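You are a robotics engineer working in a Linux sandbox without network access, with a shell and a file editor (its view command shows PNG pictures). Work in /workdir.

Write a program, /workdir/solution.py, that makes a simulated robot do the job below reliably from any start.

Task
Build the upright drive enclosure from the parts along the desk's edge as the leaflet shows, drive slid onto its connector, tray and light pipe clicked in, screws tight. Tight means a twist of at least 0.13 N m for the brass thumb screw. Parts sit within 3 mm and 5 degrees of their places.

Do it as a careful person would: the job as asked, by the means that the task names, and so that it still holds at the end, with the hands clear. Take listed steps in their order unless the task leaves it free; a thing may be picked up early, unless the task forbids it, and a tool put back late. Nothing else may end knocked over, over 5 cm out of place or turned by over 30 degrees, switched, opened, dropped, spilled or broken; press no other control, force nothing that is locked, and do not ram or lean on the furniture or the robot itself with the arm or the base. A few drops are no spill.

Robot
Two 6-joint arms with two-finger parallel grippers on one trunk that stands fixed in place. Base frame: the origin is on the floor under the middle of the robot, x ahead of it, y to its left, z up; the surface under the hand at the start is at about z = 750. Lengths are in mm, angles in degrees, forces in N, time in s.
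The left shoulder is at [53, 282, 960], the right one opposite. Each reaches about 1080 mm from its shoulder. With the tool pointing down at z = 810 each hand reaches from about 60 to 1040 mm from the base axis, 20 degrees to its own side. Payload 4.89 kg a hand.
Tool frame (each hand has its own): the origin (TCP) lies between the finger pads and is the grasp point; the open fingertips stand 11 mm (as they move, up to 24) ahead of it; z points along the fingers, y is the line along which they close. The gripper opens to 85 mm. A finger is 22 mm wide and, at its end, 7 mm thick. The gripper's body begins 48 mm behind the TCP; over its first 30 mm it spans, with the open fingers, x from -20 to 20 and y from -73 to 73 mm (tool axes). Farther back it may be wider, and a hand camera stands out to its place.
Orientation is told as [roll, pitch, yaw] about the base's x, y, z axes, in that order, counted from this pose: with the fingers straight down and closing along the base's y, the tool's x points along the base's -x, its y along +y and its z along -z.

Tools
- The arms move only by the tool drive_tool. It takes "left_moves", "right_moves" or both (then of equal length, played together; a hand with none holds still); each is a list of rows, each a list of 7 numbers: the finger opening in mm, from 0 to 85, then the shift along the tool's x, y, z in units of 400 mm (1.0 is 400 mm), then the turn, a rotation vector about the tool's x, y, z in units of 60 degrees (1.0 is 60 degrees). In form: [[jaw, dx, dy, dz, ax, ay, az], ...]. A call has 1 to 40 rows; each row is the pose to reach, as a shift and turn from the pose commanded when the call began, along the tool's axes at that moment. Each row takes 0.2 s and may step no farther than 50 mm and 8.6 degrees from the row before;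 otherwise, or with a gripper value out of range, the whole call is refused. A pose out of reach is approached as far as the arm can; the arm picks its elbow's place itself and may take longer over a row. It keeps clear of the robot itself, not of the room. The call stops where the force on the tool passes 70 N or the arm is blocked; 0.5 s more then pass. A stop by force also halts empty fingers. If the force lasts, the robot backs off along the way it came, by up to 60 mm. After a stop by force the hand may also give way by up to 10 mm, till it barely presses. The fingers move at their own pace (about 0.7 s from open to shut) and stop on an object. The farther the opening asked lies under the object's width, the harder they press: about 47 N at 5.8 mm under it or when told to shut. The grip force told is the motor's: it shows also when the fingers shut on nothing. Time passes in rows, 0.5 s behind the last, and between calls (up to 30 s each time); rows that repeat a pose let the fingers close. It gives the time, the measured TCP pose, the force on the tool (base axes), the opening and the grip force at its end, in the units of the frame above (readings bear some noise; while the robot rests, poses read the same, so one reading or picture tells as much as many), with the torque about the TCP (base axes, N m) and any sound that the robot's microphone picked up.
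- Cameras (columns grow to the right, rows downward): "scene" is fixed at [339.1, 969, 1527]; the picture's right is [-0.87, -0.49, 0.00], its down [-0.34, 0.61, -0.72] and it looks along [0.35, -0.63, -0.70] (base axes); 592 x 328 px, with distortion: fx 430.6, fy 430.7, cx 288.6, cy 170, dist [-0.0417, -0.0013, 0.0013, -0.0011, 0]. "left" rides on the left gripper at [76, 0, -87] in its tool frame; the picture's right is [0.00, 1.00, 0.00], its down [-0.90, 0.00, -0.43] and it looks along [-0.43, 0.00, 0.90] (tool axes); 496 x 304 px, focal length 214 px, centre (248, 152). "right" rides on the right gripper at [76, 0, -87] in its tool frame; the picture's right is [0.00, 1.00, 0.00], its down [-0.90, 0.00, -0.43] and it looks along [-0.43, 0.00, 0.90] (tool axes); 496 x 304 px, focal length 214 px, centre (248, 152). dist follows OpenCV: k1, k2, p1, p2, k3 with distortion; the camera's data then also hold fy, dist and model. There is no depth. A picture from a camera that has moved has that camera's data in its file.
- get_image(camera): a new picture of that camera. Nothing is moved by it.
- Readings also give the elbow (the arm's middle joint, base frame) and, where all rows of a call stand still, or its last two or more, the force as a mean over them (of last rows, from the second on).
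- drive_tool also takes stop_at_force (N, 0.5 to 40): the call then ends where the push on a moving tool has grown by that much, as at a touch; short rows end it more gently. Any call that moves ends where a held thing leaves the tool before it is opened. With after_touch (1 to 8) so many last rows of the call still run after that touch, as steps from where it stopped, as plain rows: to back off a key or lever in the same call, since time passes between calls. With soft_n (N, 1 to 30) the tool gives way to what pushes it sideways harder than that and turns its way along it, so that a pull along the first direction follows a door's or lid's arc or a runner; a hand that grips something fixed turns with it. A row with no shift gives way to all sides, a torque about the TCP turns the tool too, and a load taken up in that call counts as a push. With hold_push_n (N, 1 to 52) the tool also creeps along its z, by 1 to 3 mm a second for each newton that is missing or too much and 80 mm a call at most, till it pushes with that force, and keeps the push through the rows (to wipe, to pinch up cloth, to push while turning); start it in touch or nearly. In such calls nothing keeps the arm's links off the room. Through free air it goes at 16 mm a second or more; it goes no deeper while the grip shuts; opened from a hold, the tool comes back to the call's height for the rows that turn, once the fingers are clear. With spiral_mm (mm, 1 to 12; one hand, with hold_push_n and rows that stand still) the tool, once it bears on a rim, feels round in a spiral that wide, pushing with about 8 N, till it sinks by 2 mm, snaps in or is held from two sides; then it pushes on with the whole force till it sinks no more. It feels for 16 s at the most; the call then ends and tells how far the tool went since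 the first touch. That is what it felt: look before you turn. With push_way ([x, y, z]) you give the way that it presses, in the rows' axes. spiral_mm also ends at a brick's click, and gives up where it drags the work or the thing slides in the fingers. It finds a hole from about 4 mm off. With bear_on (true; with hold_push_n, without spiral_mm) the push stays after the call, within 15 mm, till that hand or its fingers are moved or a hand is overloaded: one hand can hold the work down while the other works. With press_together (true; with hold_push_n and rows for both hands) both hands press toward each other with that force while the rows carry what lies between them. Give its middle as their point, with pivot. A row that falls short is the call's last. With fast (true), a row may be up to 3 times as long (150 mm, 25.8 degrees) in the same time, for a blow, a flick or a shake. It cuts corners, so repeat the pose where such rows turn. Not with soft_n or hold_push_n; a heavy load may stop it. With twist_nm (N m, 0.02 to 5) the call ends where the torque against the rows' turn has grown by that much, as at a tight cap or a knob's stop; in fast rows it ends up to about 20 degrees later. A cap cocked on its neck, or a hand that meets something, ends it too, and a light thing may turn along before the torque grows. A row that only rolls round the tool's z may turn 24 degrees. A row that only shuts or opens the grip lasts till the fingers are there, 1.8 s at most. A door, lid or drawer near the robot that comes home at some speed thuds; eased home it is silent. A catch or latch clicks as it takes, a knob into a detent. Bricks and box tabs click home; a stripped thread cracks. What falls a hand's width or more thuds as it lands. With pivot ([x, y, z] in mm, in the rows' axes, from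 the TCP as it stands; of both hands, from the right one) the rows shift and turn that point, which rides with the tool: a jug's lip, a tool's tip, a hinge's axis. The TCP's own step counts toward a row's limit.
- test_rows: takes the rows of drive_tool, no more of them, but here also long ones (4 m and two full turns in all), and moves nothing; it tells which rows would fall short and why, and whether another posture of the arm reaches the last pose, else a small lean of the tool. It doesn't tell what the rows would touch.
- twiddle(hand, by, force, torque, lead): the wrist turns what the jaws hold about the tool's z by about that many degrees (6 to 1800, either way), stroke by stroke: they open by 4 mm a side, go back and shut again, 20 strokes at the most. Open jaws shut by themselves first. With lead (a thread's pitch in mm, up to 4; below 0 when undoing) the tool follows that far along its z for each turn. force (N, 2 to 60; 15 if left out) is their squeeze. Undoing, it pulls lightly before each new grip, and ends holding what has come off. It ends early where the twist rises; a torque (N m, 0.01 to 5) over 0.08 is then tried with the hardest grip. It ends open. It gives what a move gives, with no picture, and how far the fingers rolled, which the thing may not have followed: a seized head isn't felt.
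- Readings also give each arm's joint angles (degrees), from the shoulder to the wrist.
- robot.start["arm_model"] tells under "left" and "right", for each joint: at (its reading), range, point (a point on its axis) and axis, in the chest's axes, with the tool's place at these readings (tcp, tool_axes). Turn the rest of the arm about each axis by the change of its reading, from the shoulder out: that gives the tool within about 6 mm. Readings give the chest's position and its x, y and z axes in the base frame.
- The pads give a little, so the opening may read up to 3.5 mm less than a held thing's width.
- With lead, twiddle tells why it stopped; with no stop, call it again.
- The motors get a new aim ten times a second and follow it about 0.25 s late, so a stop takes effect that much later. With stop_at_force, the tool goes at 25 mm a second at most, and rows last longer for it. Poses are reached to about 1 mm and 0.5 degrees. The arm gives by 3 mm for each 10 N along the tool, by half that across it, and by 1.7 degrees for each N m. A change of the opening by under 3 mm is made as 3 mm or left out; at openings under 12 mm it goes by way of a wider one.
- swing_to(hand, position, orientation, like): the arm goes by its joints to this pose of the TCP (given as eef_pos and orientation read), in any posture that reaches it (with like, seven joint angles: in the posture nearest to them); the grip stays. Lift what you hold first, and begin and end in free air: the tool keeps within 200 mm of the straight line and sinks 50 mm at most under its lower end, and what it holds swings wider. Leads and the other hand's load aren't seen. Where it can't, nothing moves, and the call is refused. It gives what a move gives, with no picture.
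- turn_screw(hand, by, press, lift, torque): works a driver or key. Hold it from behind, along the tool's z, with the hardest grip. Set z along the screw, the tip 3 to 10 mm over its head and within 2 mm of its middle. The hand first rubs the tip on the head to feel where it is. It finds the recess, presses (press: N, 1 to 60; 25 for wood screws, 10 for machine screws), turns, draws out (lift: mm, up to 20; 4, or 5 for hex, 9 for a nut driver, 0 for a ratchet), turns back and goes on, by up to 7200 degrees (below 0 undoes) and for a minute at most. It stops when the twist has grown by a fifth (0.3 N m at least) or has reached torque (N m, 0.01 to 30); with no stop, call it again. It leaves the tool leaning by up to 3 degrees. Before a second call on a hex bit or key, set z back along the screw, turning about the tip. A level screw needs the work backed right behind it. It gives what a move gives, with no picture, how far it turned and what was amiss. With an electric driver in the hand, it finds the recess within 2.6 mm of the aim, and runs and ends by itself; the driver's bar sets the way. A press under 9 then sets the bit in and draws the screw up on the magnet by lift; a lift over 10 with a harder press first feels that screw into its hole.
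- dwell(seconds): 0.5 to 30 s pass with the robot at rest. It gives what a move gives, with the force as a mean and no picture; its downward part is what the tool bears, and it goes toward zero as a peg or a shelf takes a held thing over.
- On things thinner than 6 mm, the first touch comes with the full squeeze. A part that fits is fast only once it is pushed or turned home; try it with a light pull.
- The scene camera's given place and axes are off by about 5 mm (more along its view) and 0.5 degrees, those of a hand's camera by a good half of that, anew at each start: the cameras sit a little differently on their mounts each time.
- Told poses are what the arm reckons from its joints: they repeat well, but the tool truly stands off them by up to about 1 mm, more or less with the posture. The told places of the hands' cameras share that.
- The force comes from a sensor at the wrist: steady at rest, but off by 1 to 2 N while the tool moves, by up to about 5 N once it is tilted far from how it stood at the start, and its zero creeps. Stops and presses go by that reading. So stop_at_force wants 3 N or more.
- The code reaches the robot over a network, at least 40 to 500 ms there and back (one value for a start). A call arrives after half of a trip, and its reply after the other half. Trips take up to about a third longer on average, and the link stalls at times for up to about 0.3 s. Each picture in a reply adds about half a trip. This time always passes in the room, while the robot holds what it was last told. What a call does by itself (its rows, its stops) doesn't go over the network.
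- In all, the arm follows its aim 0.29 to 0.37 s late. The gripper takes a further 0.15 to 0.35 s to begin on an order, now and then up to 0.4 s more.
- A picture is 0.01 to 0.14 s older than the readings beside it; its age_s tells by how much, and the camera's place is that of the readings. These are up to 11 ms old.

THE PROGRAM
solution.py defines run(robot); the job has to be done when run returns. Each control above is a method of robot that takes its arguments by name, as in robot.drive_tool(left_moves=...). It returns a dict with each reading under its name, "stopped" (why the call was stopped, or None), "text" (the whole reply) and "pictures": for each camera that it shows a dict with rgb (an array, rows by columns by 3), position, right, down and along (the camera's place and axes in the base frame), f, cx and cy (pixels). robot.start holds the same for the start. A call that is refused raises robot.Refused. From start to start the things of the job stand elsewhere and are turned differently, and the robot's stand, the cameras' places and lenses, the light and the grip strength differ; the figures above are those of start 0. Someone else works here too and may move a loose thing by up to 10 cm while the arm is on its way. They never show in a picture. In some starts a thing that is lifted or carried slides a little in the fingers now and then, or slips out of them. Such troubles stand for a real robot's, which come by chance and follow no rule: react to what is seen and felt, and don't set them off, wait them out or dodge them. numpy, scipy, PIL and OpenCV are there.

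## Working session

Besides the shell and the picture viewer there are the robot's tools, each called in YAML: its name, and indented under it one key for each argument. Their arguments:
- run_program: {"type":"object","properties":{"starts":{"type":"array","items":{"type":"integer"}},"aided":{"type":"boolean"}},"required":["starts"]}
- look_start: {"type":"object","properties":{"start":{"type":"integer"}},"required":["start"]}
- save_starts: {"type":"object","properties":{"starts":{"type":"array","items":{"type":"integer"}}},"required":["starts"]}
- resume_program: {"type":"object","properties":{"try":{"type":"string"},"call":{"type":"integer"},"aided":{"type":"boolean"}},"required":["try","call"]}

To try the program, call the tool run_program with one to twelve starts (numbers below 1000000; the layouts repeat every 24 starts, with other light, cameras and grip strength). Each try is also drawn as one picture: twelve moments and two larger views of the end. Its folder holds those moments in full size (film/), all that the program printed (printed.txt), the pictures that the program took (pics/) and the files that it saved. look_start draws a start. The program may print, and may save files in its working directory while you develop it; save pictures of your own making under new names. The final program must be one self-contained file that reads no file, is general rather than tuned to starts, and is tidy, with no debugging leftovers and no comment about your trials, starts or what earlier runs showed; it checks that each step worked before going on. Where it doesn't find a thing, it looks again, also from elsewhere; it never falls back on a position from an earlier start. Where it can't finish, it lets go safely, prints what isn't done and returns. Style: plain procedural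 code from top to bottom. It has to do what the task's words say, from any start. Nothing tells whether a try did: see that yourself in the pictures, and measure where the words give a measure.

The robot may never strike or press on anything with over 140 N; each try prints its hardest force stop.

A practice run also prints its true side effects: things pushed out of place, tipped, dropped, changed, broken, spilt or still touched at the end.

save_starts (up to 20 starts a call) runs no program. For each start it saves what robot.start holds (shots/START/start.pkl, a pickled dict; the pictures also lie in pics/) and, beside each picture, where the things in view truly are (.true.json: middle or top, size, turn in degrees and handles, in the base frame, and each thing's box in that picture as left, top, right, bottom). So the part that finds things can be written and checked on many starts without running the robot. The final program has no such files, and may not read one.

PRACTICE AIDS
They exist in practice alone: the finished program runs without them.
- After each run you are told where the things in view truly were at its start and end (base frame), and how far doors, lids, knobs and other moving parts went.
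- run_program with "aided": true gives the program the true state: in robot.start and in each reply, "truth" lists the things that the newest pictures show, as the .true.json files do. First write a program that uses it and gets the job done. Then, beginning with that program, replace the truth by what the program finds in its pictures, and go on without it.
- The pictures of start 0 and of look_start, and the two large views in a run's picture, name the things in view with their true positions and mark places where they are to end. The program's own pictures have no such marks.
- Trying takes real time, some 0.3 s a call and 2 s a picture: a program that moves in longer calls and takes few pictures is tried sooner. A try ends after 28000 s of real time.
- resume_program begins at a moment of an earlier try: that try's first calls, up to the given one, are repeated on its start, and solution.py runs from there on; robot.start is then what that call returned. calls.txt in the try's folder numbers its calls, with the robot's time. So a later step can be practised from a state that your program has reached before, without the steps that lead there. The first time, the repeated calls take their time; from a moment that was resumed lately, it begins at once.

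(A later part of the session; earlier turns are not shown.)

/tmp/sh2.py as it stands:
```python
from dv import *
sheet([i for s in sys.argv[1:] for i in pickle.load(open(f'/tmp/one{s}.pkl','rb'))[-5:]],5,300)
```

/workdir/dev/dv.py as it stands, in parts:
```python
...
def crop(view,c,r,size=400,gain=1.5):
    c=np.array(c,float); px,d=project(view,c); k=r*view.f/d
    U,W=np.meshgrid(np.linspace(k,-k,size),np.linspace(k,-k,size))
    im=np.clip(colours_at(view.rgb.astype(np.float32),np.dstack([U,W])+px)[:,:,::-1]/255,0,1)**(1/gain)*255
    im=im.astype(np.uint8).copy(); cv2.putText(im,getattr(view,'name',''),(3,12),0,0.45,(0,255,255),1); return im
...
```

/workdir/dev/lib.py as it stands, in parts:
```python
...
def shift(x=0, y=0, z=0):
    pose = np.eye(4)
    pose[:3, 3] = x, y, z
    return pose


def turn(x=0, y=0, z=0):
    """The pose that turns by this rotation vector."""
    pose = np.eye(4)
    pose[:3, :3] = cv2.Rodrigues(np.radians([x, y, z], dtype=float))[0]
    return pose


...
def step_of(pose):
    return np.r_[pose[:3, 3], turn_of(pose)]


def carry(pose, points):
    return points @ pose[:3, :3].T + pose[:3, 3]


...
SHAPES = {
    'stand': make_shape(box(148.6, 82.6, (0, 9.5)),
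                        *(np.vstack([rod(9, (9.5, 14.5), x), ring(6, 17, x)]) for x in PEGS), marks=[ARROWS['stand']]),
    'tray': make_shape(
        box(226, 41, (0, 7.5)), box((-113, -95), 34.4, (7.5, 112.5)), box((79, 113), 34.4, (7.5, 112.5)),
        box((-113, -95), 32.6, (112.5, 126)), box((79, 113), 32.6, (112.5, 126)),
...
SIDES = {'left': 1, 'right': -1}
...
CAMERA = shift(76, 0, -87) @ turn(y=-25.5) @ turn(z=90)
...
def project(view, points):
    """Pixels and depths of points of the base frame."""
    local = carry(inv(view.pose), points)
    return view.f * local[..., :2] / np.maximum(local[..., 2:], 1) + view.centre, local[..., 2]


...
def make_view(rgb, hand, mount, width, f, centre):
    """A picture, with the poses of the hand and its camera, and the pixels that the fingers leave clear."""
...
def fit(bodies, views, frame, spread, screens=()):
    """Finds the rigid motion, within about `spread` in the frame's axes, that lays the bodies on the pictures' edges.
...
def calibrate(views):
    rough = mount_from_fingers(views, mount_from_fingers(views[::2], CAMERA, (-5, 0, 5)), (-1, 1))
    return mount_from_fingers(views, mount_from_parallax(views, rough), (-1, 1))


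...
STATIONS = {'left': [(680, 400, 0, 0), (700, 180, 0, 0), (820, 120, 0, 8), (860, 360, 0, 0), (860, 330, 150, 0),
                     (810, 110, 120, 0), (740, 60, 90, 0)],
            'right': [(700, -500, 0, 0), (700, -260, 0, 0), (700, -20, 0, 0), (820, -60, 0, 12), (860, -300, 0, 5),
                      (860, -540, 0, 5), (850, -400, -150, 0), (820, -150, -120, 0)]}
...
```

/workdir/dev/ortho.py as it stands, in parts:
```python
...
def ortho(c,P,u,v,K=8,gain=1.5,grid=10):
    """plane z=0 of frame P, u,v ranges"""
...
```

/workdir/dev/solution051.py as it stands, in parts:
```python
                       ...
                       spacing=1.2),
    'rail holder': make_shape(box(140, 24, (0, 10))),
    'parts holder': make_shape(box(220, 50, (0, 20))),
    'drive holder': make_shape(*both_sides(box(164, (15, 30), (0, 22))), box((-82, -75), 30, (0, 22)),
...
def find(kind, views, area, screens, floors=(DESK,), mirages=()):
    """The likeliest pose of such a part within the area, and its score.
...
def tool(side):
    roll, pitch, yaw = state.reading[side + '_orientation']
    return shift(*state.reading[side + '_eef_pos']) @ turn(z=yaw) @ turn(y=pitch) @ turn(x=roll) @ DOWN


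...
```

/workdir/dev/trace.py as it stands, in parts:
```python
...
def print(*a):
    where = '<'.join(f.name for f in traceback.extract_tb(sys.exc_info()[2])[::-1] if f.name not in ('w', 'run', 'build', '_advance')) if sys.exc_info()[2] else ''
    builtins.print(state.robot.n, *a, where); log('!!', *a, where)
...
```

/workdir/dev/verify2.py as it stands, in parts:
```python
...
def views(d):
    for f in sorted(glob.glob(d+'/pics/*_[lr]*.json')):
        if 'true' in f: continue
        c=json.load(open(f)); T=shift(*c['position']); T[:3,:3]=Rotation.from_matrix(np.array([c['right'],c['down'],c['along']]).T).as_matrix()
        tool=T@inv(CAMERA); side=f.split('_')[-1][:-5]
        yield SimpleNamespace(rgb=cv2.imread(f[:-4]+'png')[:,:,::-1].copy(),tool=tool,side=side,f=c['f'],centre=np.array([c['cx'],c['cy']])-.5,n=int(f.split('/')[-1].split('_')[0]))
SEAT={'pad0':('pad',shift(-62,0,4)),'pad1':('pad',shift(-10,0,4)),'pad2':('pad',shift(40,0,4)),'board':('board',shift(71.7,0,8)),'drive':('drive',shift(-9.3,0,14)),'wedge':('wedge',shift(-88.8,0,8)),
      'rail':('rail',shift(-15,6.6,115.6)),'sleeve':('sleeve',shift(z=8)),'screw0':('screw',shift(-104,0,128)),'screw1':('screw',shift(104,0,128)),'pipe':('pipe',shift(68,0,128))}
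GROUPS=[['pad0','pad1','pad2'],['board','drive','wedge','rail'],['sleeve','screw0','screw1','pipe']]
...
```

View /workdir/v/c.png

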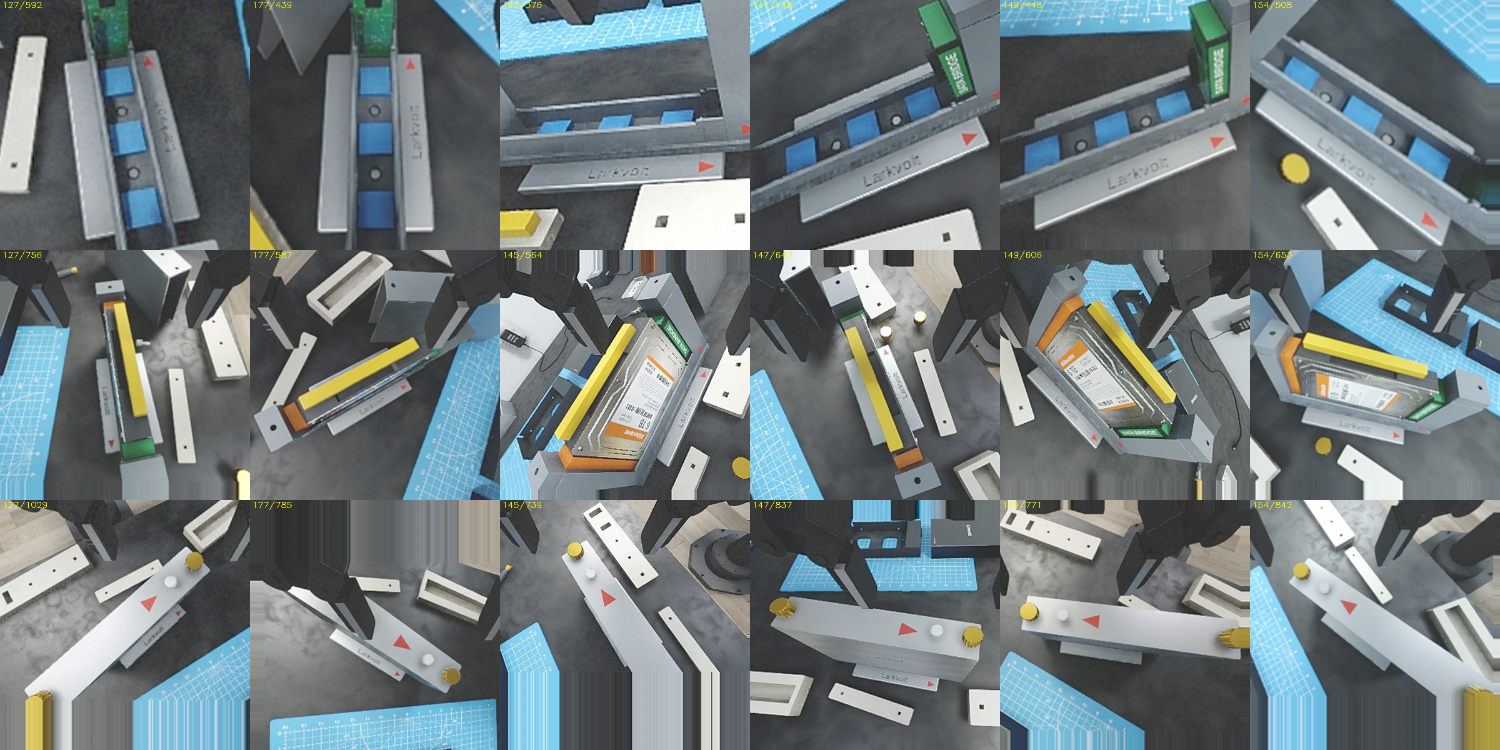

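View /workdir/v/d.png

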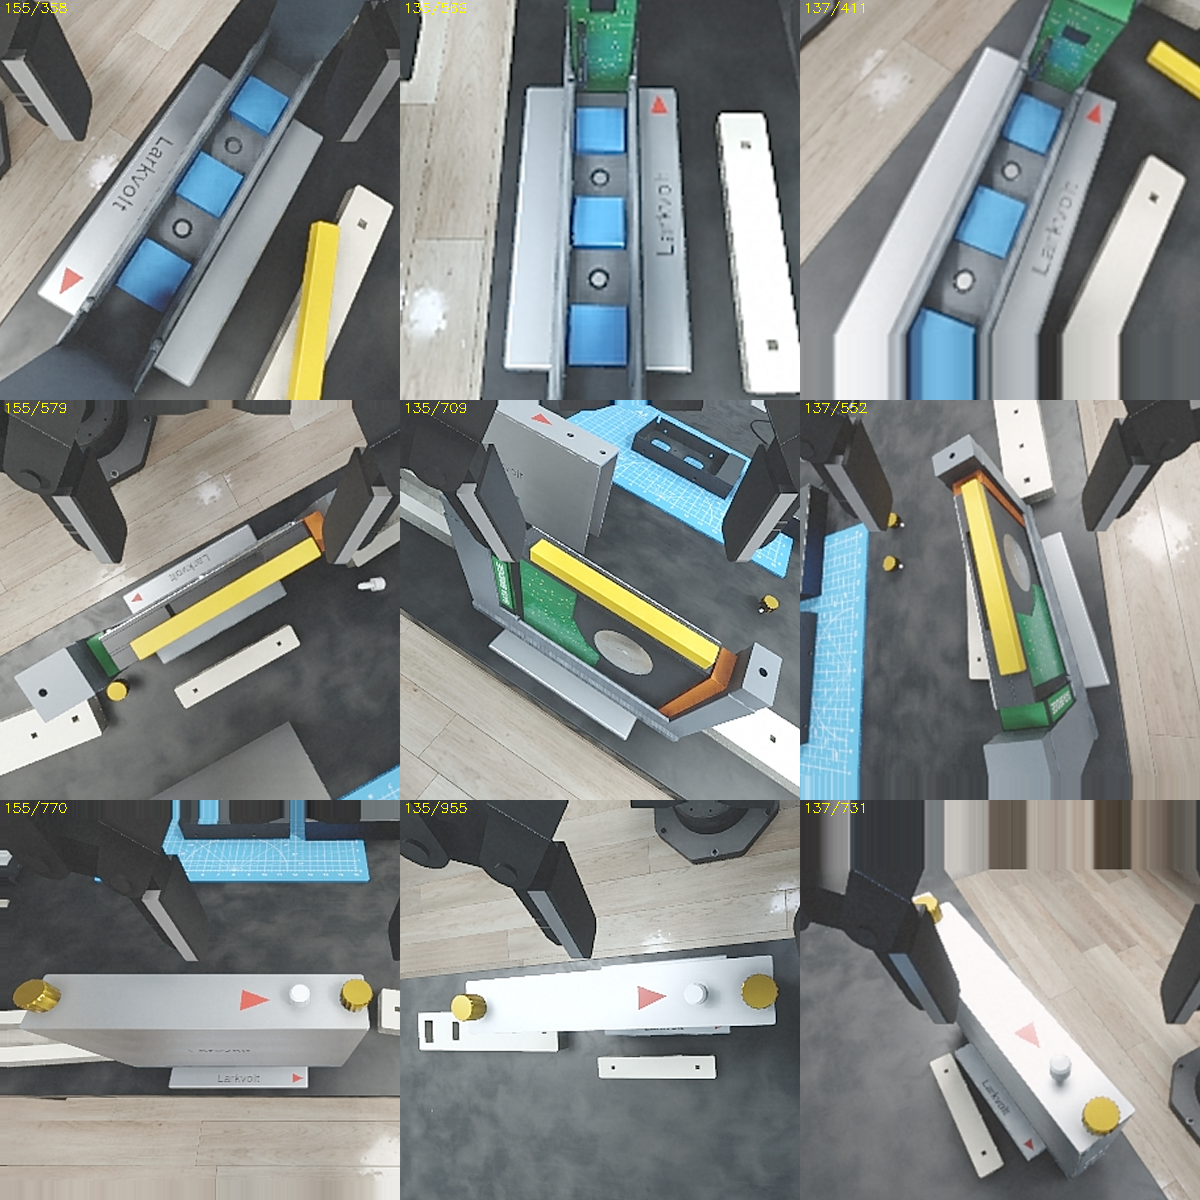

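```bash
cd /workdir; cat > dev/verify6.py <<'E'
"""one group in several views together, with a wide search for the enclosure: RUN start:x,y,yaw group from to"""
from verify2 import *
s,p=sys.argv[2].split(':'); g=GROUPS[int(sys.argv[3])]; a,b=map(int,sys.argv[4:6]); x,y,yaw=map(float,p.split(',')); P=shift(x,y,760)@turn(z=yaw); R=sorted(views(f'runs/{sys.argv[1]}_start{s}'),key=lambda v:v.n)
M={h:calibrate([make_view(v.rgb,v.tool,CAMERA,85,v.f,v.centre) for v in [v for v in R if v.side==h and v.n>0][:len(STATIONS[h])]]) for h in SIDES}
V=[]
for v in R:
    if a<=v.n<=b:
        w=SimpleNamespace(**vars(make_view(v.rgb,v.tool,M[v.side],85,v.f,v.centre)),name=f'{s}/{v.n}'); px,d=project(w,carry(P,np.array([0,0,60.])))
        if 0<d<350 and (abs(px-w.centre)<w.centre).all(): V.append(w)
def group(Q): return [(SHAPES['stand'],Q@shift(z=-10)),(SHAPES['tray'],Q)]+[(SHAPES[SEAT[j][0]],Q@SEAT[j][1]) for j in g]
L=[]
for dx,dy,dr in itertools.product((-24,-12,0,12,24),(-12,0,12),(-7,0,7)):
    Q=P@shift(dx,dy)@turn(z=dr); mo,m=fit(group(Q),V[:2],Q,(4,4,1,.2,.2,2.5)); L.append((m,mo@Q))
m,Q=max(L,key=lambda r:r[0]); V=[w for w in V if fit(group(Q),[w],Q,(1,1,1,.2,.2,.5))[1]>.45]; mo,m=fit(group(Q),V,Q,(1,1,1,.2,.2,1)); Q=mo@Q; B=group(Q)
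print(s,[w.name for w in V],'%.2f'%m,step_of(Q))
for k,bb in zip(g,B[2:]):
    fr=shift(*carry(bb[1],bb[0].middle)-Q[:3,3])@Q; mo,m=fit([bb],V,fr,(2,2,1,2,2,2),[c for c in B if c is not bb]); print('  ',k,'%.2f'%m,step_of(inv(fr)@mo@fr),flush=True)
pickle.dump([crop(w,carry(Q,np.array([0,0,15. if 'pad0' in g else 90])),130) for w in V],open(f'/tmp/one{s}_{sys.argv[3]}.pkl','wb'))
E
ls runs/051_start152/pics | grep png | awk -F_ '$1>380 && $1<600' | tr '\n' ' '; echo; ls runs/051_start144/pics | grep png | awk -F_ '$1>670 && $1<730' | tr '\n' ' '; echo
(dev/py dev/verify6.py 051 152:873,5,-93 0 400 420 > /tmp/v6a.txt 2>&1;  dev/py dev/verify6.py 051 144:738,-9,-84 1 690 712 >> /tmp/v6a.txt 2>&1 ) & dev/py dev/verify6.py 051 152:873,-3,-93 1 555 580; wait; cat /tmp/v6a.txt
```

```text
382_right.png 385_right.png 394_right.png 405_right.png 408_right.png 414_left.png 416_left.png 419_left.png 421_left.png 425_left.png 432_left.png 440_left.png 443_left.png 451_right.png 460_left.png 484_left.png 487_left.png 489_left.png 492_left.png 495_left.png 505_left.png 517_left.png 519_left.png 522_left.png 525_left.png 527_left.png 529_left.png 533_left.png 543_left.png 556_left.png 558_left.png 560_left.png 562_left.png 564_left.png 566_left.png 569_left.png 577_left.png 592_left.png 594_left.png 596_left.png 598_left.png 
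673_right.png 682_right.png 688_right.png 695_right.png 697_right.png 702_left.png 704_left.png 708_left.png 710_left.png 714_left.png 722_left.png 
152 ['152/556', '152/558', '152/560', '152/562', '152/569'] 0.57 [863.09   0.63 757.76  -0.04  -0.17 -90.06]
   board 0.58 [ 0.04 -0.18  0.26  0.42 -0.84  1.03]
   drive 0.55 [ 0.24  0.18 -0.38  0.31 -0.16  0.2 ]
   wedge 0.78 [ 0.56 -0.1  -0.12  0.45  0.04  0.86]
   rail 0.77 [ 0.75  0.27 -0.71  0.28  0.14  0.5 ]
152 ['152/405', '152/408', '152/414', '152/416'] 0.47 [863.58   5.56 758.89  -0.1   -0.03 -89.94]
   pad0 0.61 [ 2.14 -0.63 -0.47  0.36  0.41 -0.5 ]
   pad1 0.58 [-0.22 -0.04  0.48 -0.27 -0.67  0.31]
   pad2 0.62 [ 0.09  0.46  0.3  -0.36 -0.13 -0.23]
144 ['144/695', '144/697', '144/702', '144/704', '144/708'] 0.51 [730.42  -1.91 758.89  -0.15   0.09 -80.51]
   board 0.55 [-0.69  0.17  0.6   0.29 -0.04 -1.12]
   drive 0.54 [ 0.62  0.42 -0.97  0.43 -0.75  0.07]
   wedge 0.57 [ 0.75  0.38  0.1   0.38 -0.39 -0.79]
   rail 0.63 [-0.58  0.79 -0.19  4.54  0.07  0.06]
```

```bash
cd /workdir
cmp solution.py dev/solution051.py && cmp solution.py runs/051_start137/solution.py && echo "final file = the one that was run"
grep -n -i -E "open\(|pickle|truth|\.load|imread|imwrite|start [0-9]|trial|debug|TODO|earlier run" solution.py; grep -n "^import\|^from" solution.py; grep -n "print(" solution.py; sed -n 1,14p solution.py
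cat > /tmp/hold.py <<'E'
from verify2 import *
for s,kind,(x,y,yaw) in ((177,'parts holder',(662,-185,-90)),(127,'rail holder',(752,40,-90))):
    R=sorted(views(f'runs/051_start{s}'),key=lambda v:v.n)
    M={h:calibrate([make_view(v.rgb,v.tool,CAMERA,85,v.f,v.centre) for v in [v for v in R if v.side==h and v.n>0][:len(STATIONS[h])]]) for h in SIDES}
    P=shift(x,y,750)@turn(z=yaw); V=[]
    for v in R:
        w=SimpleNamespace(pose=v.tool@M[v.side],f=v.f,centre=v.centre); px,d=project(w,P[:3,3])
        if 0<d<420 and (abs(px-v.centre)<v.centre*.75).all(): V.append(SimpleNamespace(**vars(make_view(v.rgb,v.tool,M[v.side],85,v.f,v.centre)),name=f'{s}/{v.n}'))
    pose,m=find(kind,V[-4:],(np.array([x,y])-90,np.array([x,y])+90),[]); print(s,kind,[v.name for v in V[-4:]],'%.2f'%m,step_of(inv(P)@pose))
    pickle.dump([ (lambda im:(cv2.putText(im,w.name,(3,12),0,0.45,(0,255,255),1),im)[1])(np.clip(ortho(w,shift(x,y,750+(20 if s==177 else 10)),(-140,140),(-140,140),1.2)[:,:,::-1]*1.2,0,255).astype(np.uint8).copy()) for w in V[:2]+V[-3:]],open(f'/tmp/one{s}.pkl','wb'))
E
dev/py /tmp/hold.py; dev/py /tmp/sh2.py 177 127
```

```text
final file = the one that was run
6:import contextlib
7:import functools
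8:import itertools
9:from types import SimpleNamespace
11:import cv2
12:import numpy as np
13:from numpy.linalg import inv, norm
14:from scipy.optimize import least_squares
15:from scipy.spatial import ConvexHull, cKDTree
16:from scipy.spatial.transform import Rotation
1068:def footprint(bodies, corner, cells):
1079:    room = CELL * cv2.distanceTransform(1 - footprint(others, CORNER, CELLS), cv2.DIST_L2, 5).clip(0, 100)
1080:    return cv2.erode(room, footprint(bodies, -35 * CELL, (71, 71)))
2090:            print(f'Setback: {trouble}.')
2097:    print(f'Not fitted: {", ".join(undone)}.' if undone else 'The enclosure is built.')
"""Builds the upright drive enclosure with two arms, guided by the hand cameras.

Lengths are in mm, angles in degrees and forces in N. A pose is a 4 x 4 matrix,
a shape is a union of convex solids, and a body is a pair of shape and pose.
"""
import contextlib
import functools
import itertools
from types import SimpleNamespace

import cv2
import numpy as np
from numpy.linalg import inv, norm
from scipy.optimize import least_squares
177 parts holder ['177/734', '177/747', '177/749', '177/753'] 0.30 [  4.19 -26.19  -0.33   0.02   0.03 179.46]
127 rail holder ['127/1001', '127/1003', '127/1007', '127/1029'] 0.48 [   1.93   -0.57   -2.85   -0.01    0.04 -180.  ]
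```

View /workdir/v/a.png

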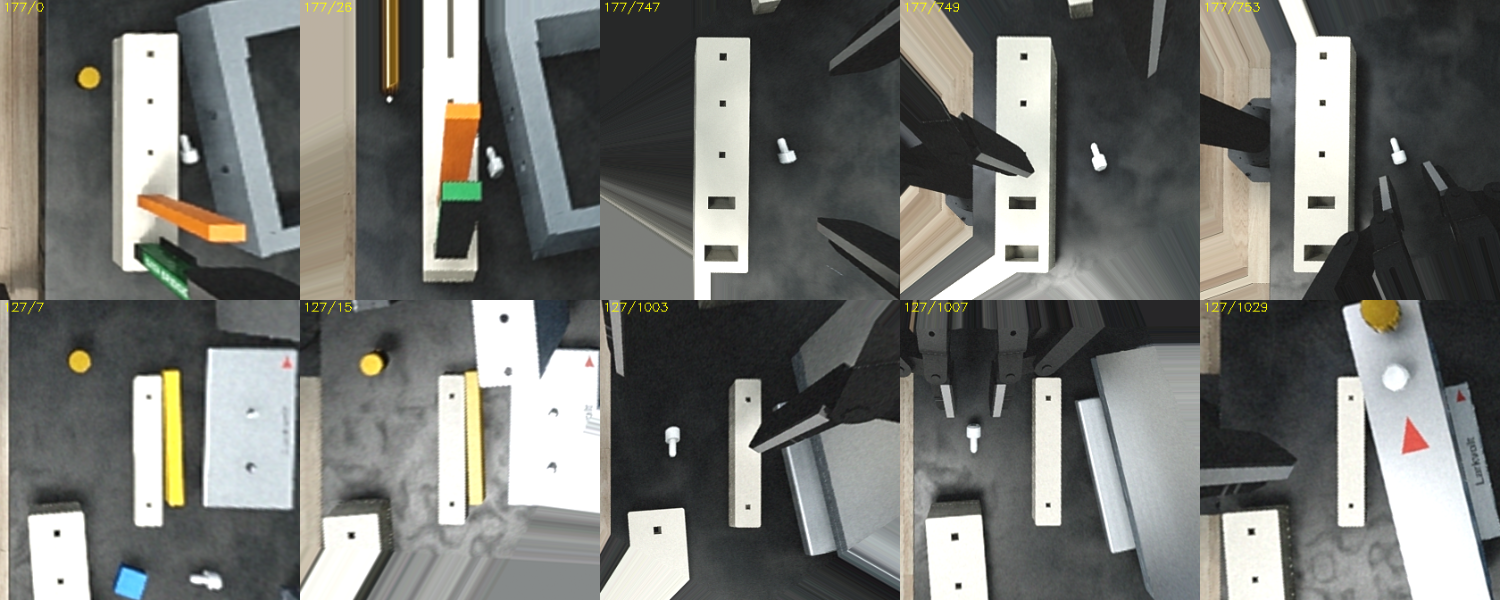

